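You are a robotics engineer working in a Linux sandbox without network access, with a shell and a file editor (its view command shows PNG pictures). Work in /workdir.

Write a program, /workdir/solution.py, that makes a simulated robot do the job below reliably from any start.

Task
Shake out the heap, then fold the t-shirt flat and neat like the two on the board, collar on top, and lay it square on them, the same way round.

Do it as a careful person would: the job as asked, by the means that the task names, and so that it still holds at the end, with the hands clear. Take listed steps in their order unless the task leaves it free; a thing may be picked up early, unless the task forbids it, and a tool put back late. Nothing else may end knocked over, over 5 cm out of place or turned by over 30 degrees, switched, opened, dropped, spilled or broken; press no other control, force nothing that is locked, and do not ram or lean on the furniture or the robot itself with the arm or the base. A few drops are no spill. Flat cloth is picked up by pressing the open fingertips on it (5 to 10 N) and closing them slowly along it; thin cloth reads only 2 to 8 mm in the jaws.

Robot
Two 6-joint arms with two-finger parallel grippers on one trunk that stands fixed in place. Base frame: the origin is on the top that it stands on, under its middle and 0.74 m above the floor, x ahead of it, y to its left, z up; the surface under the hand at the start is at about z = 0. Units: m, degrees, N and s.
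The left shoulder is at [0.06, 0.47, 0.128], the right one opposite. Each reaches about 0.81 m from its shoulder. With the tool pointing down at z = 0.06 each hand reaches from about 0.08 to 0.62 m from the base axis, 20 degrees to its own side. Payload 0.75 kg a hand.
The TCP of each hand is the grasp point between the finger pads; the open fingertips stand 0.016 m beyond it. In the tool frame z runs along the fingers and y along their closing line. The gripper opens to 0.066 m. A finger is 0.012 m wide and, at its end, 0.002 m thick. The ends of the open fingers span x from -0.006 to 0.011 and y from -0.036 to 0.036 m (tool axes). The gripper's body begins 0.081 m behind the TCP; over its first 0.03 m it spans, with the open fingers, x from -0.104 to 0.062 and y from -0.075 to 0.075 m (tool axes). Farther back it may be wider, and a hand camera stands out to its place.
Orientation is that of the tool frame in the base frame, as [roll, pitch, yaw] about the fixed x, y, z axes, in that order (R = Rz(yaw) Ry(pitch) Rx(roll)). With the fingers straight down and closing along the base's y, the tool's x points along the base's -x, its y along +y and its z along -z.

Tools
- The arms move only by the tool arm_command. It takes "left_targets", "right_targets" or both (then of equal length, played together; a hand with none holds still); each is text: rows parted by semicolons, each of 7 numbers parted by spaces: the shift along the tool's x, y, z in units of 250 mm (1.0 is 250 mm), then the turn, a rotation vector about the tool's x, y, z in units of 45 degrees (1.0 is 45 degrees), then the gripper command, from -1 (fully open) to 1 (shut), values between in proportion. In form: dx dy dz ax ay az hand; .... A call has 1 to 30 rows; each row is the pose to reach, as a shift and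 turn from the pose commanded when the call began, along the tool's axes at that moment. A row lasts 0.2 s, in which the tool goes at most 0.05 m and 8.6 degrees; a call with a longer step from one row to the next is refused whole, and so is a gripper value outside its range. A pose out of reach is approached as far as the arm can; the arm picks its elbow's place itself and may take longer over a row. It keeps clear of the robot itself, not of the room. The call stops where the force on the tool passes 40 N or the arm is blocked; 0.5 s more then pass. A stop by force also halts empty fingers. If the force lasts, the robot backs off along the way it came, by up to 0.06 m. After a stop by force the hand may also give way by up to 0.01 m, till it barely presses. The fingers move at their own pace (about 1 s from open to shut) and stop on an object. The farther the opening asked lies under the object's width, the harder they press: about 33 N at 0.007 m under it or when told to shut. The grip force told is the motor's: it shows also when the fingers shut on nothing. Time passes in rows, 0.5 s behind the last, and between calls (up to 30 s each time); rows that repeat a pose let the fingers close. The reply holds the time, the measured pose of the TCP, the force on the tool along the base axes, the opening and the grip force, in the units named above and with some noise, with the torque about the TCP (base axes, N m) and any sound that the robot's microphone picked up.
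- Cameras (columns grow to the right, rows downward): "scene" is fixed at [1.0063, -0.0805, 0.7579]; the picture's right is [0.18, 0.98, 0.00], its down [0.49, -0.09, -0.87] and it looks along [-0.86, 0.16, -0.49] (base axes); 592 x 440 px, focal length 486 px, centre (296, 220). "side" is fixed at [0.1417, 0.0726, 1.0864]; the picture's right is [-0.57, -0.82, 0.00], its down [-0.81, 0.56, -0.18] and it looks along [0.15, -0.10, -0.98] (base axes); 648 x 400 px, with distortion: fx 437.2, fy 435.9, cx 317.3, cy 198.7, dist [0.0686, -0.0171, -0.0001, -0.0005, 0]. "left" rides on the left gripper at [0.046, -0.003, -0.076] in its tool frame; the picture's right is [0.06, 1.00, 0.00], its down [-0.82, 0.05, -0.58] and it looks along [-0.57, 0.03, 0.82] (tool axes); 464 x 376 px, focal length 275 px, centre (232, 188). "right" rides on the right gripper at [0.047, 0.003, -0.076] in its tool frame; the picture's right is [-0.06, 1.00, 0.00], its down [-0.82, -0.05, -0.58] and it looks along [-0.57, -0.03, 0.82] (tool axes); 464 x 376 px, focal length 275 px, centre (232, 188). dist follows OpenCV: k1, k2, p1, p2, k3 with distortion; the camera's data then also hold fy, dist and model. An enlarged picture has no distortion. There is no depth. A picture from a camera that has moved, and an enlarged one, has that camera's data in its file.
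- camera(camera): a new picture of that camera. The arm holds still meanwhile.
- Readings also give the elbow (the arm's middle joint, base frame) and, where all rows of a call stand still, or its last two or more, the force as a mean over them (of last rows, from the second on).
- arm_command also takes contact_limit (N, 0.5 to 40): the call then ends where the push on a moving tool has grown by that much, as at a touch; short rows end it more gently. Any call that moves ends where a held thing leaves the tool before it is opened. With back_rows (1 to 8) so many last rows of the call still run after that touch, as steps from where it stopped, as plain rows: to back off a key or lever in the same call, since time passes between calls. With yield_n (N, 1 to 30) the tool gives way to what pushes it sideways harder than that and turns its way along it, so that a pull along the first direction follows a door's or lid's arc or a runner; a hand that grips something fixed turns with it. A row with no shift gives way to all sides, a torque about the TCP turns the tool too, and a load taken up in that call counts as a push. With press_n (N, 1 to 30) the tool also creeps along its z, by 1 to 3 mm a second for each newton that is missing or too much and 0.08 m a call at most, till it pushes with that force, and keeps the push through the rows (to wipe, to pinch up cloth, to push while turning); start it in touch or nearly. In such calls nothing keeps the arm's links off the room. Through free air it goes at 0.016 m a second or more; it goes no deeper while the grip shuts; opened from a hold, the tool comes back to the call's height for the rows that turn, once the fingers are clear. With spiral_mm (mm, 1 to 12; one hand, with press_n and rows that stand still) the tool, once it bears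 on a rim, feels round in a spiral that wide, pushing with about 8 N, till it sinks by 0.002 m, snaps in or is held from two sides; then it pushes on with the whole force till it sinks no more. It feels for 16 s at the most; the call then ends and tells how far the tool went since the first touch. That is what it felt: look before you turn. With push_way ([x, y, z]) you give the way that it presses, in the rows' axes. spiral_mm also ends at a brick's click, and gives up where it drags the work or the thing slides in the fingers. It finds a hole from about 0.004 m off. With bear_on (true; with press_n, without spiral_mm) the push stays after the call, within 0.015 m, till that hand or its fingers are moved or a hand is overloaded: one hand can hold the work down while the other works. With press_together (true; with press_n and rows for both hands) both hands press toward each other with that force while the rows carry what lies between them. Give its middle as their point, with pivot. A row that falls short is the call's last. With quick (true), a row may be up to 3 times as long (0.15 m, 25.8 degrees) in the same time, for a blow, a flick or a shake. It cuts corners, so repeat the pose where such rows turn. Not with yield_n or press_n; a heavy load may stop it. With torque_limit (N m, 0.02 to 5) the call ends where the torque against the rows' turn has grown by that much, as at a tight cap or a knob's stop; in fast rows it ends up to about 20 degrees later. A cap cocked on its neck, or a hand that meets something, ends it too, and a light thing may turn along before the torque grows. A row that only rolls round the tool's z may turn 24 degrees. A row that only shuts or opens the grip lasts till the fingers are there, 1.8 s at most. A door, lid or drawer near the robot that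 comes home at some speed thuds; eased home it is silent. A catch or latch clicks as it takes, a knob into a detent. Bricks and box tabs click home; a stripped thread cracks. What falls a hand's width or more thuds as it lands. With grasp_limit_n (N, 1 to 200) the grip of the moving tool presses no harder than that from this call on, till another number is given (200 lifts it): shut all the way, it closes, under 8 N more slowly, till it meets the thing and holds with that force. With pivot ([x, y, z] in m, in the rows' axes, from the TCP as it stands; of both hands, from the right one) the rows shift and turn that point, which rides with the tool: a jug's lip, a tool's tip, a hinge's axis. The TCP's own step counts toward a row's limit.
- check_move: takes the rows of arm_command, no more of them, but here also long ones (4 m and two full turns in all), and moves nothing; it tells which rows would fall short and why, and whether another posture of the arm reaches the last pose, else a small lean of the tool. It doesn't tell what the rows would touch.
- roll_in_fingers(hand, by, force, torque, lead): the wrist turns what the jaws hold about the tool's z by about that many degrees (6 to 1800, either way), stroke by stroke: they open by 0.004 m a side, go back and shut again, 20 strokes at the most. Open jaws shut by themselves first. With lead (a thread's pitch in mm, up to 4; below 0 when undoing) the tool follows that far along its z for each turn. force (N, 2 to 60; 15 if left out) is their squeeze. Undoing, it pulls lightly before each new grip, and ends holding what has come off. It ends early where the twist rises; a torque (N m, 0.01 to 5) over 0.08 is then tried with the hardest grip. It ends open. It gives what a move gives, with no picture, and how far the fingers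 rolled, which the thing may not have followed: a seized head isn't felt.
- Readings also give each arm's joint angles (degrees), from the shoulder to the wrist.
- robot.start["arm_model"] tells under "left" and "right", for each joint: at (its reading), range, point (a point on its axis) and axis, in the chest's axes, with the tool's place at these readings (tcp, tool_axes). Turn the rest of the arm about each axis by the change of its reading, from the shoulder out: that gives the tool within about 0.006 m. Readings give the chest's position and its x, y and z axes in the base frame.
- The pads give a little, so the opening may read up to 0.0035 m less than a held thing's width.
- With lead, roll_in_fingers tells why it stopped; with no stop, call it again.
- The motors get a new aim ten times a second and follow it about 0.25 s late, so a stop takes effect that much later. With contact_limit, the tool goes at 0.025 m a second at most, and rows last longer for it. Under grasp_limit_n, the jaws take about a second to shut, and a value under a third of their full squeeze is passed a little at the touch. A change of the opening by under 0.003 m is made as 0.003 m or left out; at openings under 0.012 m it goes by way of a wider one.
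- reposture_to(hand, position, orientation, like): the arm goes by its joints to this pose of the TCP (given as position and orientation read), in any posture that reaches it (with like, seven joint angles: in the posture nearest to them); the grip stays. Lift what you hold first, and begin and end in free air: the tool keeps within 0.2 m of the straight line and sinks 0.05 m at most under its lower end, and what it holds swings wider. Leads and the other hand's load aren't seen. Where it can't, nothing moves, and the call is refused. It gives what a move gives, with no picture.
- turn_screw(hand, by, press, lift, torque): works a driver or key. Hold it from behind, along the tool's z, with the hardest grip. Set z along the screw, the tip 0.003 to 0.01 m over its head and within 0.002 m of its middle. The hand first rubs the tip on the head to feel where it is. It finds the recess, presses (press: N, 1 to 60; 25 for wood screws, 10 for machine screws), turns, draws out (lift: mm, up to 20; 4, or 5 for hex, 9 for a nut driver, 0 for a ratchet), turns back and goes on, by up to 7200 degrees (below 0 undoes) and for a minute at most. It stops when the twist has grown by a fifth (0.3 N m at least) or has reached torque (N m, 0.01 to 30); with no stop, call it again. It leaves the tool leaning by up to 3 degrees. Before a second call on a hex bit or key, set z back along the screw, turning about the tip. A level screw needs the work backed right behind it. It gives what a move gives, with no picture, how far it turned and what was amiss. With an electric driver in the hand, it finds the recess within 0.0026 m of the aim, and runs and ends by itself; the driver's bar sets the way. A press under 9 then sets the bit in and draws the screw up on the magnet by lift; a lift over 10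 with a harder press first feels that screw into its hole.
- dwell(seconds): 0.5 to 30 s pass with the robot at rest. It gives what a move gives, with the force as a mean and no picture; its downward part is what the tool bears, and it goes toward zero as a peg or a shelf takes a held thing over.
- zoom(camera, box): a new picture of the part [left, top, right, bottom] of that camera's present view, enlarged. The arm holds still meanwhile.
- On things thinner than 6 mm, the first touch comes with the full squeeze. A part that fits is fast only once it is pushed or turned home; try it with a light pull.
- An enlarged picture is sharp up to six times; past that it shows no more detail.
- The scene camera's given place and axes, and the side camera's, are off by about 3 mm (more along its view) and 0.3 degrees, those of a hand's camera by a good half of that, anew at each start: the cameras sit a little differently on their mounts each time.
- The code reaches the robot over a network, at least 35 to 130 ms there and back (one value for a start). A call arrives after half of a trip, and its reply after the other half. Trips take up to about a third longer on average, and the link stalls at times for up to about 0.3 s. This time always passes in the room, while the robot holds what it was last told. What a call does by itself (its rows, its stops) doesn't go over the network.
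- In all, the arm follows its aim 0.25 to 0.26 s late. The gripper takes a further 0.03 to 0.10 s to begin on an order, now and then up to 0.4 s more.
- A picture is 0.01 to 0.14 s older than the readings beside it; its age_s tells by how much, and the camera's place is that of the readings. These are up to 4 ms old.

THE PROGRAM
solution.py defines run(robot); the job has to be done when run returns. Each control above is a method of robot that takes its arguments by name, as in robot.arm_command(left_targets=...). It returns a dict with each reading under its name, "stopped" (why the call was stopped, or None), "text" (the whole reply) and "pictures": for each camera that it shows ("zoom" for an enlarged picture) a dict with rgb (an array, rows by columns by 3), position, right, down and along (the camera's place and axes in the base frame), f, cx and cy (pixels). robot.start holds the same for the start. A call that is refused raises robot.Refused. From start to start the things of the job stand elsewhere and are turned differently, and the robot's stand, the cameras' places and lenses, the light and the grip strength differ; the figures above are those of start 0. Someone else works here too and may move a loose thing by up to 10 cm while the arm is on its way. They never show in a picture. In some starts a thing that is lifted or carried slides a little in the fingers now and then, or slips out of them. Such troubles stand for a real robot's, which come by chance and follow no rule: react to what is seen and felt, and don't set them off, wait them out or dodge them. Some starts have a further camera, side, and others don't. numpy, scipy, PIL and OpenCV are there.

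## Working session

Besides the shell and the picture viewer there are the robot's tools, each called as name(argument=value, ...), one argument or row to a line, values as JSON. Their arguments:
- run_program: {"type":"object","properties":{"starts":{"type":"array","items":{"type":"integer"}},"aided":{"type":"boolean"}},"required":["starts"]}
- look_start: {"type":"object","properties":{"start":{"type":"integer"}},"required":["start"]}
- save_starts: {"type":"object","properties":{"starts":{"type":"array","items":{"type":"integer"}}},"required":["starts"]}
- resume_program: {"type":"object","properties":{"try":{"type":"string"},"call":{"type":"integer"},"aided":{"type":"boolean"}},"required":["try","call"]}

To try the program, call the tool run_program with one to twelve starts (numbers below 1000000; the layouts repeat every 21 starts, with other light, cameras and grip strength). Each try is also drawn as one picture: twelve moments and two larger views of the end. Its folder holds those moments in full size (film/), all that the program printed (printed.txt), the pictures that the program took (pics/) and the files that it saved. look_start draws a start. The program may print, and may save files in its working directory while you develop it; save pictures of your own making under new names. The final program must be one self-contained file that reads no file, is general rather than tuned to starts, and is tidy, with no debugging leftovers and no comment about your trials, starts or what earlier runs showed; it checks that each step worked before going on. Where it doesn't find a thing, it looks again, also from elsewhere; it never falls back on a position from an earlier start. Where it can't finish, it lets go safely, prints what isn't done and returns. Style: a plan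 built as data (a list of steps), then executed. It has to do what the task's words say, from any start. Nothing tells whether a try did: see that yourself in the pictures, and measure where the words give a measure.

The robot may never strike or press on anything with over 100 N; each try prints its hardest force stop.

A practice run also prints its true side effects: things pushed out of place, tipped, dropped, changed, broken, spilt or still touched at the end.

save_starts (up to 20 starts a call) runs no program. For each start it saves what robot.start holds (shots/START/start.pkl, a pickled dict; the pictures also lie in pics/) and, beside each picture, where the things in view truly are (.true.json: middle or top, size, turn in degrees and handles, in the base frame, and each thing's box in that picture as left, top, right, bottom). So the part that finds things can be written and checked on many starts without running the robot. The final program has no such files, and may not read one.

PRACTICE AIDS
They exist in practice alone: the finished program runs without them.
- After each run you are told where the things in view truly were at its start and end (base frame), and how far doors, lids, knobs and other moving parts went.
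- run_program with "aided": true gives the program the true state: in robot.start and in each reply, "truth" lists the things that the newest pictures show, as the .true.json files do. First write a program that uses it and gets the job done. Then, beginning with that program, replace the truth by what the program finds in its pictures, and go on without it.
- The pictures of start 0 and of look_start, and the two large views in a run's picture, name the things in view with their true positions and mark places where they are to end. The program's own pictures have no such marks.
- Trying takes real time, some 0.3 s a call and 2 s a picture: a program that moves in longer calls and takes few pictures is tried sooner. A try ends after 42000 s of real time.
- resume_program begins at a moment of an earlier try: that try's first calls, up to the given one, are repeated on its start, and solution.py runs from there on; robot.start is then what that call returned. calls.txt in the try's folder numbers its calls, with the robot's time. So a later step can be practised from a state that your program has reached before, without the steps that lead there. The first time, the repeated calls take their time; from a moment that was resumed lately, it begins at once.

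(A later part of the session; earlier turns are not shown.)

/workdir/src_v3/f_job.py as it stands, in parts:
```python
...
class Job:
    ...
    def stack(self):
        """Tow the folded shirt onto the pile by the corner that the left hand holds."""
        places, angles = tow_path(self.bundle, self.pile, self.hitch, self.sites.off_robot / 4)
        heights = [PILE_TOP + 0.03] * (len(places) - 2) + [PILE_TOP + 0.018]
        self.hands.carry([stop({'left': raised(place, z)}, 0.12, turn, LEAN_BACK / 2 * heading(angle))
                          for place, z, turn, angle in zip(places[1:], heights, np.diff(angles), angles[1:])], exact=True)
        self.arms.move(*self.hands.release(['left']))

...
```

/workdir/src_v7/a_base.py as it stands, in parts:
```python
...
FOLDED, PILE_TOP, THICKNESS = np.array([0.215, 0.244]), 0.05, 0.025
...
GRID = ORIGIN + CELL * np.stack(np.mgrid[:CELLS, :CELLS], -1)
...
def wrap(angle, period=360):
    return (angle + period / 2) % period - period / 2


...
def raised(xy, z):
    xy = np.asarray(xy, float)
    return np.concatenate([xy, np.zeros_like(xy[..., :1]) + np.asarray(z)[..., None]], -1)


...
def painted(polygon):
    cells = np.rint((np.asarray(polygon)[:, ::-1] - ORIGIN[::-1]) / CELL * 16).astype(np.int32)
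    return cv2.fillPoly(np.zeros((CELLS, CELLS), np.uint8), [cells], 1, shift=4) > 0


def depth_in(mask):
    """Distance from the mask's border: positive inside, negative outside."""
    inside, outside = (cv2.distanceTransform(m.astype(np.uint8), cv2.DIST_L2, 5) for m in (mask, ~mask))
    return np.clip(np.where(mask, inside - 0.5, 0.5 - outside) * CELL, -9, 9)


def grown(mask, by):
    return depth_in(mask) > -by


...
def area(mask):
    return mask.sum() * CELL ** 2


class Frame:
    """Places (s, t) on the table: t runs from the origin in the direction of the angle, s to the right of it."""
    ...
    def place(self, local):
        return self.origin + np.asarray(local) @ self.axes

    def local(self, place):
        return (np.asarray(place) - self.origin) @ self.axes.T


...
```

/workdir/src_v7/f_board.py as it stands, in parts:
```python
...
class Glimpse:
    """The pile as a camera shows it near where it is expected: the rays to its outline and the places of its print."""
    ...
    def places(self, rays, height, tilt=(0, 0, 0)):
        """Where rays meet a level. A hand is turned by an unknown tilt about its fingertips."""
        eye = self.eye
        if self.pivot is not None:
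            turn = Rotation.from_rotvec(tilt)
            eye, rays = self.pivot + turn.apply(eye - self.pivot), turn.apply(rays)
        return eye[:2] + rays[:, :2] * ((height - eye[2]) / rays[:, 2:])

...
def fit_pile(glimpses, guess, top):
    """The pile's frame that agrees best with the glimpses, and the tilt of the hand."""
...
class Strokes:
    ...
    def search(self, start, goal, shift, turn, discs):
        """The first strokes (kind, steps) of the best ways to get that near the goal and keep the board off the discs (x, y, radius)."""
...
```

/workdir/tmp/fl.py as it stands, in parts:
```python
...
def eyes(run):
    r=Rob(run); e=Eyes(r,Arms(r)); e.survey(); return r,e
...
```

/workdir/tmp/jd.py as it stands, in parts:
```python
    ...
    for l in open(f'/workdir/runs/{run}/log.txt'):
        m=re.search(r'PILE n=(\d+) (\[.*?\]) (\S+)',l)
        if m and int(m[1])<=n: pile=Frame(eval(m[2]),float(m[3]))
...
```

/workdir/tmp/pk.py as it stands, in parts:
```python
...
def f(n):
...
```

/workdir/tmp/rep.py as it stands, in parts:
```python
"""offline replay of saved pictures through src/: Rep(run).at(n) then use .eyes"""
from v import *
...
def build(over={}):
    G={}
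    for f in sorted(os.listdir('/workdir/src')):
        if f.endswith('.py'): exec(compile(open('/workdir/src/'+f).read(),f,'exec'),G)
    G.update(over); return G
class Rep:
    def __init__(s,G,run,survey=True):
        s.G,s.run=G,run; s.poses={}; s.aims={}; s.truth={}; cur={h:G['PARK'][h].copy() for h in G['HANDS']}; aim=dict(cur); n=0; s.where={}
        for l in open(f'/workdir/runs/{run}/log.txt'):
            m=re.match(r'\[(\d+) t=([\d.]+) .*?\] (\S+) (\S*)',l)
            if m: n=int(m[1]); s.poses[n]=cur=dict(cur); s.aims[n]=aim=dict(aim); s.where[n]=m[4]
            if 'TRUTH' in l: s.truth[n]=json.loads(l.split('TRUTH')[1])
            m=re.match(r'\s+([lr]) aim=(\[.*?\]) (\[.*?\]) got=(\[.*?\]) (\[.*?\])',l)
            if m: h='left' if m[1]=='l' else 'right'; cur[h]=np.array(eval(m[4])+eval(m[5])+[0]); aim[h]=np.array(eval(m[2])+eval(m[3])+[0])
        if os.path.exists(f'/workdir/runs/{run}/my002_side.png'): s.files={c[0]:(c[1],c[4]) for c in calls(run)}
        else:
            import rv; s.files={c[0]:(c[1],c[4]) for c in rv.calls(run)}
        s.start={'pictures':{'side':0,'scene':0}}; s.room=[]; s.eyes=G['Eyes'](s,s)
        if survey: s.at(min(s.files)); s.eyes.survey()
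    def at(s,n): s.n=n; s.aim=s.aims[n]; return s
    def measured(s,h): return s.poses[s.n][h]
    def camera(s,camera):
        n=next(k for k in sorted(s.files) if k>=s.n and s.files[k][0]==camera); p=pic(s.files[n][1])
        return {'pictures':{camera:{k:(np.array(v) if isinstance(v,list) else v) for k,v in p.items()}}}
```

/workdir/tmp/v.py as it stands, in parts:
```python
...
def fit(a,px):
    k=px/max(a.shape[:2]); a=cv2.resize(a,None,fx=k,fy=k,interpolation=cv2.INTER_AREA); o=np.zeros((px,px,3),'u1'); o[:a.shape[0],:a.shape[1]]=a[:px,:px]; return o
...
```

```bash
cd /workdir/tmp; cat > jd2.py <<'E'
from rep import *
G=build(); globals().update({k:G[k] for k in G if k[0]!='_' and k not in ('np','cv2','project')})
ims=[]
for a in sys.argv[1:]:
    r,s,n=a.split(':'); n=int(n); run=f'{r}_start{s}'; R=Rep(G,run); R.at(n)
    pile=None
    for l in open(f'/workdir/runs/{run}/log.txt'):
        m=re.search(r'PILE n=(\d+) (\[.*?\]) (\S+)',l)
        if m and int(m[1])<=n: pile=Frame(eval(m[2]),float(m[3]))
    top=PILE_TOP+THICKNESS
    sight=R.eyes.sight('left',top-.005); g=Glimpse(sight,R.eyes.tint,pile,.11,R.measured('left')[:3])
    try: fit,tilt=fit_pile([g],pile,top)
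    except Trouble as e: print(a,e); fit,tilt=pile,(0,0,0)
    pts=GRID[g.cloth]
    # extents in tracked frame angle, at mid height
    L=Frame(pile.origin,pile.angle).local(g.places(g.rays,.05,tilt))
    ext=np.percentile(L,99,0)-np.percentile(L,1,0)
    inner=(depth_in(g.cloth)>.012)&~grown(painted(cv2.convexHull(g.marks.astype(np.float32))[:,0]),.008)
    li=sight.light; hp=cv2.GaussianBlur(li,(0,0),.8); w=cv2.GaussianBlur(inner*1.,(0,0),8); lo=cv2.GaussianBlur(li*inner,(0,0),8)/(w+1e-6)
    d=abs(hp-lo)[inner]; T=fit.local(GRID[inner])
    low=T[:,1]<0.03
    print(a,'ext',(ext*1000).round(),'area',round(area(g.cloth),4),'fit-pile',(pile.local(fit.origin)*1000).round(),round(wrap(fit.angle-pile.angle),1),'tilt',np.degrees(tilt).round(1),'wr',round(d.mean(),3),round((d>.12).mean(),3),'low',round(d[low].mean(),3),round((d[low]>.12).mean(),3))
    pic_=R.camera('left')['pictures']['left']
    S=np.stack(np.meshgrid(np.linspace(-.18,.18,180),np.linspace(.2,-.2,200)),-1); u,v=G['project'](pic_,raised(fit.place(S),top-.01))
    im=cv2.remap(pic_['rgb'][...,::-1].copy(),u.astype(np.float32),v.astype(np.float32),1); cv2.putText(im,a[1:],(4,14),0,.45,(0,255,255),1); ims.append(im)
while len(ims)%8: ims.append(ims[0]*0)
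cv2.imwrite('o.png',np.vstack([np.hstack(ims[i:i+8]) for i in range(0,len(ims),8)]))
E
python jd2.py $(grep -H JUDGE ../runs/019_start*/log.txt ../runs/023_start*/log.txt | sed -E 's/.*runs.([0-9]+)_start([0-9]+).*n=([0-9]+) .*/\1:\2:\3/')
```

```text
019:65:313 ext [214. 262.] area 0.0467 fit-pile [ 61. -33.] 1.4 tilt [-10.    5.5   0. ] wr 0.023 0.012 low 0.016 0.0
019:67:161 ext [242. 284.] area 0.0486 fit-pile [ 30. -73.] 4.4 tilt [-0.7  6.3 -0. ] wr 0.049 0.073 low 0.048 0.066
019:69:134 ext [213. 260.] area 0.0495 fit-pile [-19.  -9.] 0.0 tilt [0.6 4.6 0. ] wr 0.023 0.02 low 0.022 0.019
019:70:137 ext [227. 290.] area 0.0462 fit-pile [ 66. -45.] 2.8 tilt [-9.1  1.9  0.1] wr 0.064 0.132 low 0.078 0.169
019:70:325 ext [219. 264.] area 0.0446 fit-pile [ 80. -34.] 3.4 tilt [-11.2   0.5   0. ] wr 0.03 0.018 low 0.022 0.0
019:71:141 ext [257. 291.] area 0.0537 fit-pile [ 59. -22.] 4.7 tilt [-7.1 -0.2 -0. ] wr 0.056 0.098 low 0.055 0.097
019:71:420 ext [224. 256.] area 0.0468 fit-pile [ 65. -58.] 4.1 tilt [-7.3  7.6  0. ] wr 0.045 0.062 low 0.034 0.026
019:72:208 ext [257. 297.] area 0.0491 fit-pile [ 56. -18.] 4.4 tilt [-13.2  -0.2  -0. ] wr 0.049 0.087 low 0.054 0.121
019:74:124 ext [250. 290.] area 0.0505 fit-pile [ 69. -30.] 0.1 tilt [-11.3   1.8   0.1] wr 0.047 0.044 low 0.05 0.063
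019:74:357 ext [264. 295.] area 0.0529 fit-pile [ 56. -30.] -0.0 tilt [-9.6  0.7  0. ] wr 0.043 0.046 low 0.045 0.036
019:77:125 ext [241. 302.] area 0.0511 fit-pile [ 61. -37.] 3.6 tilt [-10.7   2.2   0.1] wr 0.041 0.04 low 0.043 0.033
019:78:360 ext [225. 251.] area 0.0493 fit-pile [ 37. -42.] -3.7 tilt [0.6 6.2 0. ] wr 0.024 0.005 low 0.016 0.0
019:80:160 ext [213. 259.] area 0.0461 fit-pile [ 25. -34.] -1.0 tilt [-0.3  1.4 -0. ] wr 0.027 0.011 low 0.019 0.0
019:81:134 ext [213. 315.] area 0.0492 fit-pile [ 66. -38.] 3.7 tilt [-12.    3.9   0.1] wr 0.05 0.095 low 0.05 0.108
019:81:308 ext [218. 260.] area 0.0466 fit-pile [40. -9.] 2.4 tilt [-7.6 -0.4 -0. ] wr 0.029 0.016 low 0.024 0.006
023:102:246 ext [229. 253.] area 0.049 fit-pile [ -6. -24.] -2.9 tilt [0.2 3.4 0. ] wr 0.026 0.016 low 0.023 0.004
023:103:246 ext [238. 244.] area 0.0477 fit-pile [ 26. -41.] 5.2 tilt [-2.1  2.   0. ] wr 0.022 0.001 low 0.019 0.0
023:86:208 ext [220. 257.] area 0.0439 fit-pile [108.   3.] 2.6 tilt [-17.1   2.    0.1] wr 0.019 0.001 low 0.017 0.001
023:89:191 ext [223. 251.] area 0.0472 fit-pile [ 35. -12.] 1.6 tilt [-7.1  0.2  0. ] wr 0.018 0.004 low 0.017 0.006
023:94:172 ext [245. 286.] area 0.052 fit-pile [ 71. -83.] 4.8 tilt [-9.9 10.4 -0. ] wr 0.061 0.107 low 0.063 0.083
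023:96:142 ext [227. 279.] area 0.0477 fit-pile [ 27. -24.] 3.6 tilt [-1.1  2.4 -0. ] wr 0.056 0.11 low 0.054 0.097
023:99:216 ext [222. 252.] area 0.0492 fit-pile [-20. -57.] -2.6 tilt [12.3  7.4 -0. ] wr 0.043 0.076 low 0.073 0.178
```

View /workdir/tmp/o.png

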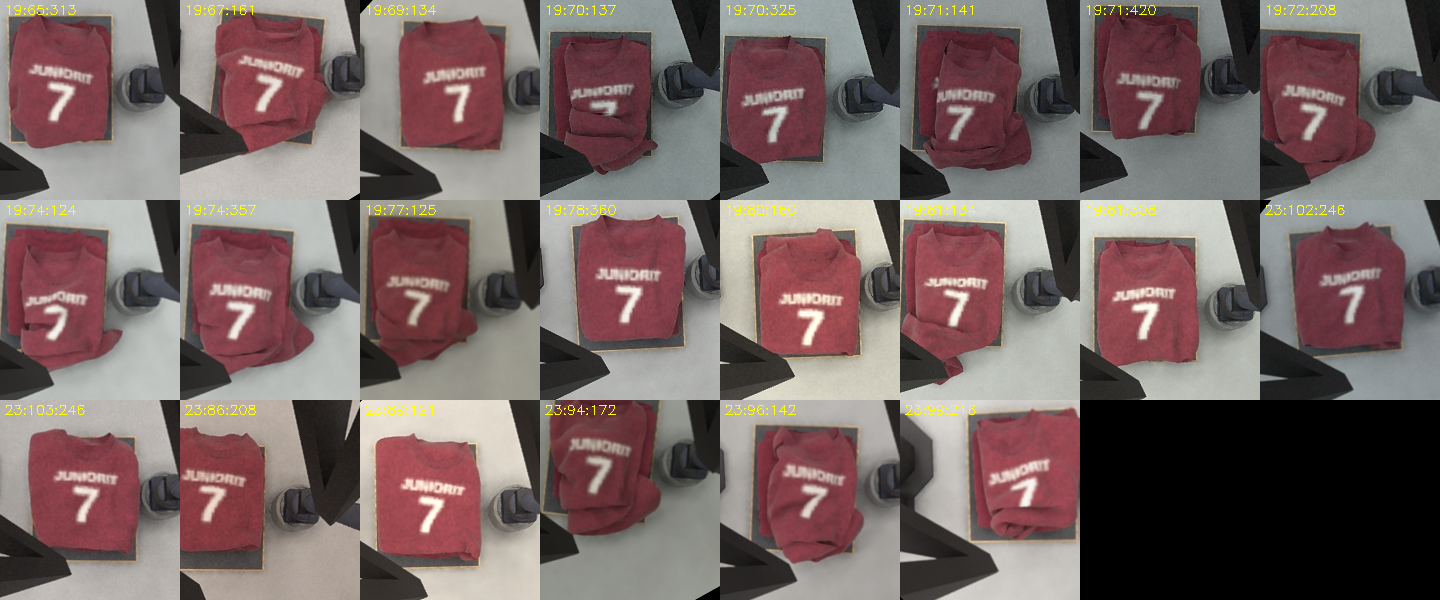

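```bash
cd /workdir; cat dev/p22.py; grep -n -B1 -A0 TEST runs/023_start85/log.txt | cut -c1-220 | head -30; cat src/b_arms.py | sed -n 118,222p
```

```text
def p_tests(job):
    if not TESTS or getattr(job, 'tested', 0): return
    job.tested = 1
    A, H, piece = job.arms, job.hands, job.piece
    sets = list(itertools.product((4, 7, 12), (0, 1), (0.036, 0.055)))
    np.random.RandomState(int(abs(piece.origin[0]) * 1e6) % 100000).shuffle(sets)
    for (force, slow, wide), (t, s) in zip(sets, itertools.product((0.09, 0.13, 0.17), (0.135, 0.055, 0.017, -0.02))):
        try:
            p = changed(H.pinches({'right': (piece.place((s, t)), piece.axes[0])}, leeway=45)[0]['right'], opening=wide)
            first = A.aim['right'][Z] > 0.15
            up = [leg({'right': changed(p, z=0.15)}, 0.7, swing=True)] if first else [leg({'right': changed(A.aim['right'], z=0.05)}, 0.3), leg({'right': changed(p, z=0.05)}, 0.3)]
            A.move(*up, leg({'right': changed(p, z=p[Z] + 0.035)}, 0.4))
            down = changed(p, xy=2 * p[:2] - A.measured('right')[:2], z=p[Z] + 0.006)
            steps = [o for o in np.arange(wide - 0.005, 0.012, -0.005)] if slow else []
            A.move(leg({'right': down}, 0.1), leg({'right': down}, 0.1, rows=4), *(leg({'right': changed(down, opening=o)}, 0.1) for o in steps + [0]), press_n=force)
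            fz, t0 = A.reading['right_contact_force'][2], A.reading['time_s']
            A.move(leg({'right': A.aim['right']}, rows=2))
            say(f"  TEST F={force} slow={slow} wide={wide} s={s} t={t} op={A.reading['right_opening'] * 1000:.1f} gf={A.reading['right_grip_force']:.0f} fz={fz} lean={np.degrees(np.arccos(-tool_axes('right', p[None])[0, 2, 2])):.0f} time={t0}")
            A.move(leg({'right': changed(A.aim['right'], opening=wide)}), press_n=7)
        except Trouble as e: say('  TESTFAIL', s, t, e)
    job.measure_piece()
Job.p_tests = p_tests
PLAN.insert(6, ('test', p_tests, Job.shake_out))
_fs = Job.fold_sides
def fold_sides(job):
    G = globals(); G['PINCH'] = ZWIDE
    try: _fs(job)
    finally: G['PINCH'] = 0.036
Job.fold_sides = fold_sides
_pt = Job.pinch_through
def pt(job, spot):
    _pt(job, spot); globals()['PINCH'] = 0.036
Job.pinch_through = pt
TESTS, ZWIDE = True, 0.036
404-     r aim=[0.279, -0.002, 0.005] [1.0, -0.0, 79.0] got=[0.279, -0.002, 0.005] [1.0, -0.0, 79.0]
405:  TEST F=12 slow=0 wide=0.036 s=0.135 t=0.09 op=8.2 gf=5 fz=13.4 lean=0 time=158.6
--
425-     r aim=[0.305, 0.081, 0.007] [9.0, 16.0, 63.0] got=[0.305, 0.081, 0.007] [9.0, 16.0, 63.0]
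426:  TEST F=12 slow=1 wide=0.055 s=0.055 t=0.09 op=7.9 gf=9 fz=14.5 lean=18 time=172.5
--
446-     r aim=[0.315, 0.12, 0.008] [26.0, 27.0, 44.0] got=[0.315, 0.12, 0.008] [26.0, 27.0, 44.0]
447:  TEST F=12 slow=0 wide=0.055 s=0.017 t=0.09 op=6.6 gf=10 fz=14.2 lean=36 time=183.1
--
467-     r aim=[0.31, 0.147, 0.01] [30.0, 20.0, 30.0] got=[0.31, 0.147, 0.01] [30.0, 20.0, 30.0]
468:  TEST F=7 slow=0 wide=0.055 s=-0.02 t=0.09 op=7.4 gf=6 fz=9.7 lean=36 time=194.2
--
488-     r aim=[0.317, -0.014, 0.004] [-1.0, -1.0, 74.0] got=[0.317, -0.014, 0.004] [-1.0, -1.0, 74.0]
489:  TEST F=4 slow=1 wide=0.036 s=0.135 t=0.13 op=0.0 gf=14 fz=6.5 lean=nan time=202.3
--
509-     r aim=[0.34, 0.067, 0.008] [14.0, 13.0, 45.0] got=[0.34, 0.067, 0.008] [14.0, 13.0, 45.0]
510:  TEST F=7 slow=1 wide=0.036 s=0.055 t=0.13 op=7.8 gf=6 fz=9.6 lean=18 time=214.1
--
530-     r aim=[0.349, 0.105, 0.009] [27.0, 25.0, 41.0] got=[0.349, 0.105, 0.009] [27.0, 25.0, 41.0]
531:  TEST F=7 slow=1 wide=0.055 s=0.017 t=0.13 op=6.8 gf=7 fz=10.9 lean=36 time=226.3
--
551-     r aim=[0.355, 0.138, 0.011] [31.0, 19.0, 28.0] got=[0.355, 0.137, 0.011] [31.0, 19.0, 28.0]
552:  TEST F=4 slow=0 wide=0.036 s=-0.02 t=0.13 op=5.0 gf=16 fz=9.0 lean=36 time=232.8
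--
572-     r aim=[0.356, -0.019, 0.004] [1.0, -1.0, 56.0] got=[0.356, -0.019, 0.004] [1.0, -1.0, 56.0]
573:  TEST F=12 slow=1 wide=0.036 s=0.135 t=0.17 op=2.3 gf=24 fz=13.8 lean=nan time=239.8
--
593-     r aim=[0.377, 0.054, 0.008] [13.0, 12.0, 41.0] got=[0.377, 0.054, 0.008] [13.0, 12.0, 41.0]
594:  TEST F=4 slow=0 wide=0.055 s=0.055 t=0.17 op=7.4 gf=22 fz=8.5 lean=18 time=246.6
--
    trials = poses[1:, None] + SHIFTS
    trials[abs(trials[..., LEAN]) < 6, LEAN] = 0
    lack = np.clip(margin + 0.003 - gaps(trials.reshape(-1, 7), np.repeat(rivals[1:], len(SHIFTS), 0)), 0, 0.06)
    costs = 2000 * lack.reshape(len(trials), -1) + distance(SHIFTS, 0) / 50
    if ends_well:
        trials[-1], costs[-1] = poses[-1], 1000 * distance(SHIFTS, 0)
    changes = (distance(SHIFTS[:, None], SHIFTS) / 12) ** 2
    totals, onward = [changes[distance(SHIFTS, 0).argmin()] + costs[0]], 0
    for cost in costs[1:]:
        totals.append((totals[-1] + changes).min(1) + cost)
    for i in reversed(range(len(costs))):
        best = np.argmin(totals[i] + onward)
        poses[i + 1], onward = trials[i, best], changes[best]
    return poses


def path(start, legs, room, margin):
    """The poses of each hand, row by row, from the start poses on, and the number of the leg that each row belongs to."""
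    rows, numbers = {hand: start[hand][None] for hand in HANDS}, [0]
    for number, stretch in enumerate(legs):
        fine = {hand: between(hand, rows[hand][-1], stretch['poses'].get(hand, rows[hand][-1]), stretch['swing']) for hand in HANDS}
        step, turn = min(stretch['speed'] * ROW_TIME, 0.14), np.clip(stretch['speed'] * 50, 7.5, 22)
        effort = 1e-6
        for hand in stretch['poses']:
            poses = fine[hand] = eased(hand, fine[hand], fine[other(hand)], room, margin)
            turns = Rotation.from_matrix(tool_axes(hand, poses))
            effort = np.maximum(effort, distance(poses[1:, :3], poses[:-1, :3]) / step)
            effort = np.maximum(effort, np.degrees((turns[1:] * turns[:-1].inv()).magnitude()) / turn)
        effort = np.r_[0, effort.cumsum()]
        count = max(stretch['rows'], int(np.ceil(effort[-1] - 0.02)))
        marks = np.arange(1, count + 1) / count * effort[-1]
        for hand in HANDS:
            rows[hand] = np.vstack([rows[hand], np.column_stack([np.interp(marks, effort, part) for part in fine[hand].T])])
        numbers += [number] * count
    return rows, numbers


class Arms:
    """Moves the hands along legs and keeps track of what they were told and where they are."""

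    def __init__(self, robot):
        self.robot, self.reading, self.room = robot, robot.start, []
        self.aim = {hand: self.measured(hand) for hand in HANDS}
        for hand in HANDS:
            self.aim[hand][OPENING] = JAWS if self.aim[hand][OPENING] > 0.02 else 0

    def measured(self, hand):
        axes = Rotation.from_euler('xyz', self.reading[hand + '_orientation'], degrees=True).as_matrix()
        tip = self.reading[hand + '_position'] + FINGERTIP * axes[:, 2]
        return poses_from(hand, tip, axes[None], self.reading[hand + '_opening'])[0]

    def holds(self, hand):
        return self.aim[hand][OPENING] == 0 and self.reading[hand + '_opening'] > EMPTY_JAWS

    def move(self, *legs, strictly=False, **options):
        """Play the legs. Unless their poses are strictly meant, go on with a wider berth where an arm falls short."""
        for margin in [-np.inf] if strictly or 'press_n' in options else [0.012, 0.03, 0.045]:
            rows, numbers = path(self.aim, legs, self.room, margin)
            rows = {hand: rows[hand] for hand in HANDS if any(hand in stretch['poses'] for stretch in legs)}
            done = self.play(rows, options)
            if done == len(numbers) - 1:
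                return
            off = sum(distance(poses[done:, :3], self.aim[hand][:3]) for hand, poses in rows.items())
            legs = legs[numbers[min(done + off.argmin() + 1, len(numbers) - 1)]:]
        raise Trouble('a move fell short')

    def play(self, rows, options):
        """Send the rows in as few calls as may be. Tells how many were surely reached."""
        turns = [Rotation.from_matrix(tool_axes(hand, poses)) for hand, poses in rows.items()]
        first, total = 0, len(turns[0]) - 1
        while first < total:
            last = min(first + 30, total)
            while any((turn[first:last + 1] * turn[first].inv()).magnitude().max() > 2.9 for turn in turns):
                last -= 1
            if not self.send({hand: poses[first:last + 1] for hand, poses in rows.items()}, options):
                break
            first = last
        return first

    def send(self, rows, options):
        targets, quick = {}, False
        for hand, poses in rows.items():
            axes = tool_axes(hand, poses)
            shifts = (poses[:, :3] - FINGERTIP * axes[:, :, 2] - poses[0, :3] + FINGERTIP * axes[0, :, 2]) @ axes[0]
            turns = Rotation.from_matrix(axes[0].T @ axes)
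            quick |= distance(shifts[1:], shifts[:-1]).max() > 0.0495 or (turns[1:] * turns[:-1].inv()).magnitude().max() > 0.148
            table = np.column_stack([shifts / 0.25, turns.as_rotvec() * 4 / np.pi, 1 - 2 * poses[:, OPENING] / JAWS])[1:]
            if 'push_way' in options:
                options = dict(options, push_way=(options['push_way'] @ axes[0]).round(4).tolist())
            targets[hand + '_targets'] = '; '.join(' '.join(f'{value:.5f}' for value in row) for row in table)
        try:
            self.reading = self.robot.arm_command(**targets, **options, **({'quick': True} if quick else {}))
        except self.robot.Refused as refusal:
            raise Trouble(f'a move was refused: {refusal}')
        stopped, pressed = self.reading['stopped'], 'press_n' in options
        lag = max(distance(self.measured(hand)[:3], poses[-1, :3]) for hand, poses in rows.items())
        short = lag > (0.02 if 'out of reach' in self.reading['text'] else 0.08) and not pressed
        for hand, poses in rows.items():
            self.aim[hand] = poses[-1].copy()
            if stopped or short or pressed:
                self.aim[hand][:OPENING] = self.measured(hand)[:OPENING]
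            if stopped or short:
                self.aim[hand][OPENING] = poses[np.argmin(distance(poses[:, :3], self.aim[hand][:3])), OPENING]
        require(not stopped, f'a move was stopped: {stopped}')
        return not short
```

```bash
cd /workdir; sed -n 385,426p runs/023_start85/log.txt | cut -c1-260; ls runs/023_start85/film | head -20
```

```text
  BORDERS n=90 axis=1 [[-0.152, -0.155], [0.112, 0.109]]
  BORDERS n=90 axis=0 [[-0.185, -0.153], [0.17, 0.217]]
[91 t=149.3 w=4862 cpu=0.08] zoom _run_code/<lambda>/closeup camera=side box=[103, 47, 437, 296]
  PIECE [0.224, 0.144] -14.0 length=0.264
== test t=149 n=91
[92 t=151.8 w=4867 cpu=0.02] arm_command _run_code/p_tests/play right_targets=7 quick=True
     r p=[0.2743, -0.0091, 0.0511] o=[-179.1, -0.5, 166.5] F=[0.2, 1.5, 1.5] op=0.0358 gf=0.0 q=[65, 36, 0, 71, 0, 74, 78]
     TEXT right joints allow a turn about the tool's z of: [90.0, -250.0]
     TRUTH {"own_corners": [[0.438, 0.221, -0.051], [0.34, -0.038, 0.001], [0.285, -0.084, 0.004], [0.377, 0.289, -0.091]], "neck": [0.47, 0.078, 0.002], "top_z": 0.029, "lies_open": 0.51}
     r aim=[0.279, -0.009, 0.039] [0.0, 0.0, 79.0] got=[0.274, -0.009, 0.035] [-1.0, -0.0, 79.0]
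[93 t=158.6 w=5130 cpu=0.01] arm_command _run_code/p_tests/play right_targets=7 press_n=12
     r p=[0.279, -0.0022, 0.0211] o=[178.9, 0.0, 166.0] F=[0.6, 2.9, 13.4] op=0.0082 gf=5.9 q=[65, 38, 0, 73, 0, 68, 79]
     TEXT right joints allow a turn about the tool's z of: [90.0, -250.0]
     TRUTH {"own_corners": [[0.438, 0.221, -0.049], [0.339, -0.034, 0.001], [0.276, -0.077, 0.004], [0.379, 0.288, -0.089]], "neck": [0.47, 0.076, 0.002], "top_z": 0.038, "lies_open": 0.49}
     r aim=[0.284, -0.008, 0.01] [0.0, 0.0, 79.0] got=[0.279, -0.002, 0.005] [1.0, -0.0, 79.0]
[94 t=159.5 w=5173 cpu=0.00] arm_command _run_code/p_tests/play right_targets=2
     r p=[0.279, -0.0022, 0.0211] o=[178.9, 0.0, 166.0] F=[0.6, 1.0, 14.0] op=0.0082 gf=4.8 q=[65, 38, 0, 73, 0, 68, 79]
     TEXT right joints allow a turn about the tool's z of: [90.0, -250.0]
     TRUTH {"own_corners": [[0.438, 0.221, -0.049], [0.339, -0.034, 0.001], [0.276, -0.077, 0.004], [0.379, 0.288, -0.089]], "neck": [0.47, 0.076, 0.002], "top_z": 0.038, "lies_open": 0.49}
     r aim=[0.279, -0.002, 0.005] [1.0, -0.0, 79.0] got=[0.279, -0.002, 0.005] [1.0, -0.0, 79.0]
  TEST F=12 slow=0 wide=0.036 s=0.135 t=0.09 op=8.2 gf=5 fz=13.4 lean=0 time=158.6
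[95 t=160.7 w=5256 cpu=0.00] arm_command _run_code/p_tests/play right_targets=1 press_n=7
     r p=[0.2798, -0.0055, 0.0215] o=[179.7, -0.1, 165.7] F=[0.8, 2.2, 13.1] op=0.0352 gf=0.1 q=[65, 38, 0, 72, 0, 69, 79]
     TEXT right joints allow a turn about the tool's z of: [90.0, -250.0]
     TRUTH {"own_corners": [[0.436, 0.22, -0.05], [0.341, -0.035, 0.001], [0.278, -0.082, 0.004], [0.377, 0.288, -0.089]], "neck": [0.472, 0.078, 0.002], "top_z": 0.028, "lies_open": 0.5}
     r aim=[0.279, -0.002, 0.005] [1.0, -0.0, 79.0] got=[0.28, -0.005, 0.006] [0.0, -0.0, 79.0]
[96 t=162.1 w=5301 cpu=0.01] arm_command _run_code/p_tests/play right_targets=4 quick=True
     r p=[0.2899, 0.0638, 0.0365] o=[-178.0, 17.0, -178.6] F=[-5.0, -11.0, -0.2] op=0.0545 gf=0.1 q=[72, 50, 0, 48, -17, 78, 74]
     TEXT right joints allow a turn about the tool's z of: [100.0, -250.0]
     TRUTH {"own_corners": [[0.436, 0.22, -0.05], [0.341, -0.035, 0.001], [0.279, -0.086, 0.004], [0.377, 0.288, -0.089]], "neck": [0.472, 0.078, 0.002], "top_z": 0.028, "lies_open": 0.51}
     r aim=[0.298, 0.069, 0.039] [8.0, 16.0, 64.0] got=[0.295, 0.063, 0.021] [6.0, 16.0, 64.0]
[97 t=172.5 w=5850 cpu=0.02] arm_command _run_code/p_tests/play right_targets=15 press_n=12
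     r p=[0.2996, 0.0803, 0.022] o=[179.0, 18.7, -178.9] F=[-0.8, 0.3, 14.5] op=0.0079 gf=8.4 q=[72, 54, 0, 46, -18, 74, 75]
     TEXT right joints allow a turn about the tool's z of: [100.0, -250.0]
     TRUTH {"own_corners": [[0.44, 0.22, -0.053], [0.343, -0.012, 0.001], [0.282, -0.083, 0.005], [0.379, 0.287, -0.091]], "neck": [0.477, 0.077, 0.003], "top_z": 0.033, "lies_open": 0.47}
     r aim=[0.302, 0.075, 0.01] [8.0, 16.0, 64.0] got=[0.305, 0.081, 0.007] [9.0, 16.0, 63.0]
[98 t=173.5 w=5896 cpu=0.00] arm_command _run_code/p_tests/play right_targets=2
     r p=[0.2996, 0.0803, 0.022] o=[178.9, 18.7, -178.9] F=[-1.4, -0.7, 13.6] op=0.0079 gf=8.9 q=[72, 54, 0, 46, -18, 74, 75]
     TEXT right joints allow a turn about the tool's z of: [100.0, -250.0]
     TRUTH {"own_corners": [[0.44, 0.22, -0.053], [0.343, -0.012, 0.001], [0.282, -0.083, 0.005], [0.379, 0.287, -0.091]], "neck": [0.477, 0.077, 0.003], "top_z": 0.033, "lies_open": 0.47}
     r aim=[0.305, 0.081, 0.007] [9.0, 16.0, 63.0] got=[0.305, 0.081, 0.007] [9.0, 16.0, 63.0]
  TEST F=12 slow=1 wide=0.055 s=0.055 t=0.09 op=7.9 gf=9 fz=14.5 lean=18 time=172.5
00_0s.png
01_58s.png
02_127s.png
03_270s.png
04_272s.png
05_273s.png
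06_274s.png
07_275s.png
08_276s.png
09_277s.png
10_277s.png
11_278s.png
```

```bash
cd /workdir; for s in 85 97 93 99; do echo "== $s"; awk '/== test/{f=1} f&&/TRUTH/{l=$0} f&&/TEST F/{print l; print $0}' runs/023_start$s/log.txt | paste - - | sed -E 's/.*own_corners": (.*), "neck": (\[[^]]*\]).*TEST (F=[0-9]+ slow=. wide=[0-9.]+ s=[-0-9.]+ t=[0-9.]+ op=[0-9.]+).*/\3 neck \2 \1/' | sed 's/0\././g; s/, /,/g' | cut -c1-170; done; tail -c 600 runs/023_start85/log.txt
```

```text
== 85
F=12 slow=0 wide=.036 s=.135 t=.09 op=8.2 neck [.47,.076,.002] [[.438,.221,-.049],[.339,-.034,.001],[.276,-.077,.004],[.379,.288,-.089]]
F=12 slow=1 wide=.055 s=.055 t=.09 op=7.9 neck [.477,.077,.003] [[.44,.22,-.053],[.343,-.012,.001],[.282,-.083,.005],[.379,.287,-.091]]
F=12 slow=0 wide=.055 s=.017 t=.09 op=6.6 neck [.481,.09,.002] [[.436,.211,-.075],[.343,.01,.001],[.284,-.076,.006],[.38,.294,-.116]]
F=7 slow=0 wide=.055 s=-.02 t=.09 op=7.4 neck [.464,.099,.008] [[.432,.207,-.086],[.333,.033,.001],[.282,-.062,.01],[.383,.29,-.138]]
F=4 slow=1 wide=.036 s=.135 t=.13 op=.0 neck [.478,.097,.002] [[.432,.207,-.085],[.339,-.003,.001],[.28,-.088,.01],[.383,.292,-.135]]
F=7 slow=1 wide=.036 s=.055 t=.13 op=7.8 neck [.481,.1,.002] [[.433,.207,-.087],[.342,.009,.002],[.298,-.077,.008],[.384,.292,-.14]]
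F=7 slow=1 wide=.055 s=.017 t=.13 op=6.8 neck [.483,.093,.002] [[.444,.195,-.092],[.352,.022,.001],[.304,-.064,.008],[.397,.278,-.148]]
F=4 slow=0 wide=.036 s=-.02 t=.13 op=5.0 neck [.498,.099,.002] [[.452,.181,-.111],[.36,.026,.001],[.297,-.055,.008],[.409,.263,-.179]]
F=12 slow=1 wide=.036 s=.135 t=.17 op=2.3 neck [.507,.097,.002] [[.456,.169,-.11],[.36,.016,.001],[.303,-.063,.011],[.418,.249,-.188]]
F=4 slow=0 wide=.055 s=.055 t=.17 op=7.4 neck [.518,.086,.002] [[.47,.159,-.115],[.364,.045,.001],[.317,-.051,.008],[.434,.238,-.191]]
F=7 slow=0 wide=.036 s=.017 t=.17 op=4.2 neck [.531,.088,.002] [[.481,.145,-.13],[.378,.035,.002],[.317,-.043,.008],[.449,.219,-.214]]
F=4 slow=1 wide=.055 s=-.02 t=.17 op=7.0 neck [.535,.107,.003] [[.486,.142,-.156],[.382,.062,.003],[.319,-.012,.008],[.46,.214,-.244]]
== 97
F=4 slow=0 wide=.036 s=.135 t=.09 op=5.0 neck [.425,.043,.007] [[.495,.157,-.031],[.353,-.058,.002],[.242,-.034,.001],[.446,.229,-.027]]
F=4 slow=1 wide=.055 s=.055 t=.09 op=6.5 neck [.418,.038,.008] [[.498,.161,-.024],[.354,-.049,.002],[.237,-.03,.001],[.446,.23,-.019]]
F=12 slow=0 wide=.036 s=.017 t=.09 op=3.1 neck [.416,.045,.007] [[.497,.158,-.029],[.351,-.046,.002],[.23,-.03,.001],[.447,.23,-.027]]
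F=7 slow=0 wide=.055 s=-.02 t=.09 op=6.2 neck [.413,.058,.007] [[.497,.149,-.033],[.349,-.023,.002],[.231,.009,.001],[.453,.231,-.096]]
F=7 slow=1 wide=.036 s=.135 t=.13 op=5.3 neck [.43,.057,.007] [[.493,.139,-.047],[.35,-.037,.002],[.231,-.015,.001],[.447,.227,-.111]]
F=4 slow=0 wide=.055 s=.055 t=.13 op=6.5 neck [.419,.049,.007] [[.503,.137,-.037],[.352,-.032,.005],[.243,-.006,.001],[.457,.222,-.102]]
F=7 slow=0 wide=.036 s=.017 t=.13 op=5.3 neck [.425,.06,.006] [[.497,.134,-.049],[.359,-.028,.002],[.234,-.007,.001],[.456,.221,-.119]]
F=4 slow=1 wide=.036 s=-.02 t=.13 op=5.6 neck [.437,.072,.006] [[.498,.136,-.065],[.364,-.016,.002],[.234,.003,.001],[.457,.219,-.134]]
F=12 slow=1 wide=.036 s=.135 t=.17 op=1.5 neck [.443,.07,.007] [[.498,.131,-.067],[.361,-.023,.002],[.234,.003,.001],[.457,.217,-.138]]
F=7 slow=1 wide=.055 s=.055 t=.17 op=7.7 neck [.453,.073,.007] [[.501,.13,-.077],[.372,.011,.002],[.245,-.001,.001],[.458,.221,-.145]]
F=12 slow=0 wide=.055 s=.017 t=.17 op=6.5 neck [.464,.079,.012] [[.507,.12,-.086],[.385,.016,.007],[.247,.01,.001],[.464,.209,-.162]]
F=12 slow=1 wide=.055 s=-.02 t=.17 op=8.1 neck [.486,.09,.012] [[.515,.107,-.108],[.402,.032,.006],[.255,.022,.001],[.476,.197,-.194]]
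== 93
F=4 slow=0 wide=.036 s=.135 t=.09 op=6.1 neck [.435,.092,.009] [[.469,.196,-.007],[.316,-.023,.002],[.299,-.062,.001],[.389,.205,.035]]
F=12 slow=0 wide=.055 s=.055 t=.09 op=7.2 neck [.437,.095,.006] [[.467,.196,-.011],[.313,-.001,.002],[.301,-.041,.001],[.388,.206,.036]]
F=12 slow=1 wide=.055 s=.017 t=.09 op=6.8 neck [.439,.105,.006] [[.467,.2,-.023],[.317,.014,.002],[.307,-.026,.001],[.396,.218,.036]]
F=7 slow=1 wide=.055 s=-.02 t=.09 op=4.3 neck [.436,.117,.005] [[.462,.205,-.033],[.318,.026,.002],[.309,-.012,.001],[.4,.231,.036]]
F=12 slow=1 wide=.036 s=.135 t=.13 op=3.4 neck [.385,.109,.006] [[.312,.2,.002],[.377,-.049,.001],[.38,-.075,.002],[.266,.123,.035]]
F=7 slow=1 wide=.036 s=.055 t=.13 op=4.2 neck [.398,.116,.006] [[.329,.211,.002],[.38,-.046,.001],[.383,-.073,.002],[.278,.123,.04]]
F=4 slow=1 wide=.055 s=.017 t=.13 op=8.0 neck [.403,.124,.01] [[.34,.215,.002],[.383,-.041,.001],[.386,-.069,.002],[.294,.158,.032]]
F=12 slow=0 wide=.036 s=-.02 t=.13 op=6.0 neck [.406,.142,.006] [[.359,.236,.002],[.387,-.03,.001],[.391,-.059,.001],[.311,.178,.026]]
F=7 slow=0 wide=.055 s=.135 t=.17 op=7.6 neck [.326,.03,.027] [[.253,.039,.002],[.399,-.041,.002],[.396,-.056,.001],[.301,-.03,.017]]
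F=4 slow=1 wide=.036 s=.055 t=.17 op=4.0 neck [.389,.093,.013] [[.319,.127,.002],[.4,-.041,.001],[.395,-.056,.001],[.301,.073,.026]]
F=4 slow=0 wide=.055 s=.017 t=.17 op=6.0 neck [.414,.102,.005] [[.345,.155,.002],[.404,-.041,.001],[.396,-.055,.001],[.311,.12,.022]]
F=7 slow=0 wide=.036 s=-.02 t=.17 op=6.4 neck [.419,.113,.01] [[.35,.175,.002],[.406,-.04,.001],[.398,-.055,.001],[.312,.143,.019]]
== 99
F=12 slow=0 wide=.055 s=.135 t=.09 op=6.5 neck [.439,.011,.005] [[.402,.203,.008],[.391,-.126,.005],[.278,-.098,.001],[.357,.109,.024]]
F=7 slow=1 wide=.055 s=.055 t=.09 op=6.1 neck [.441,.01,.004] [[.398,.201,.008],[.385,-.112,.009],[.27,-.098,.001],[.355,.102,.024]]
F=12 slow=1 wide=.036 s=.017 t=.09 op=4.8 neck [.445,.022,.002] [[.407,.212,.009],[.388,-.106,.009],[.27,-.099,.001],[.362,.116,.024]]
F=4 slow=0 wide=.036 s=-.02 t=.09 op=2.0 neck [.443,.027,.002] [[.411,.217,.009],[.391,-.1,.009],[.271,-.101,.001],[.366,.119,.022]]
F=7 slow=0 wide=.036 s=.135 t=.13 op=7.5 neck [.445,.024,.003] [[.412,.217,.009],[.393,-.111,.006],[.275,-.09,.001],[.366,.121,.022]]
F=4 slow=1 wide=.036 s=.055 t=.13 op=3.7 neck [.447,.026,.003] [[.412,.217,.009],[.392,-.099,.011],[.275,-.095,.001],[.366,.121,.022]]
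F=7 slow=1 wide=.036 s=.017 t=.13 op=6.5 neck [.449,.027,.01] [[.412,.217,.008],[.399,-.094,.01],[.277,-.096,.001],[.365,.116,.022]]
F=12 slow=0 wide=.036 s=-.02 t=.13 op=6.5 neck [.45,.041,.012] [[.415,.229,.009],[.414,-.073,.01],[.29,-.089,.001],[.373,.128,.021]]
F=4 slow=0 wide=.055 s=.135 t=.17 op=3.4 neck [.451,.034,.002] [[.416,.228,.008],[.407,-.103,.009],[.292,-.097,.001],[.365,.12,.018]]
F=7 slow=0 wide=.055 s=.017 t=.17 op=8.2 neck [.445,.043,.034] [[.424,.207,.007],[.431,-.058,.008],[.317,-.096,.001],[.369,.098,.021]]
F=4 slow=1 wide=.055 s=-.02 t=.17 op=7.1 neck [.439,.044,.027] [[.43,.202,.006],[.433,-.076,.008],[.321,-.105,.001],[.379,.089,.018]]
0.07] camera _run_module_as_main/_run_code/snap camera=scene
     TRUTH {"own_corners": [[0.448, 0.159, -0.715], [0.529, 0.175, -0.68], [0.502, 0.164, -0.666], [0.46, 0.213, -0.739]], "neck": [0.504, 0.11, -0.738], "top_z": -0.623, "lies_open": 0.14}
[204 t=270.0 w=9551 cpu=0.01] camera _run_module_as_main/_run_code camera=scene
     TRUTH {"own_corners": [[0.448, 0.159, -0.715], [0.529, 0.175, -0.68], [0.502, 0.164, -0.666], [0.46, 0.213, -0.739]], "neck": [0.504, 0.11, -0.738], "top_z": -0.623, "lies_open": 0.14}
[205 t=270.0 w=9553 cpu=0.01] camera _run_module_as_main/_run_code camera=side
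```

```bash
cd /workdir; python - <<'E'
import cv2,glob,numpy as np
fs=sorted(glob.glob('runs/023_start85/film/*'))[2:8]
ims=[cv2.resize(cv2.imread(f),None,fx=.6,fy=.6) for f in fs]
print([f[-12:] for f in fs],ims[0].shape)
cv2.imwrite('tmp/o.png',np.vstack([np.hstack(ims[:3]),np.hstack(ims[3:])]))
E
```

```text
['/02_127s.png', '/03_270s.png', '/04_272s.png', '/05_273s.png', '/06_274s.png', '/07_275s.png'] (240, 384, 3)
```

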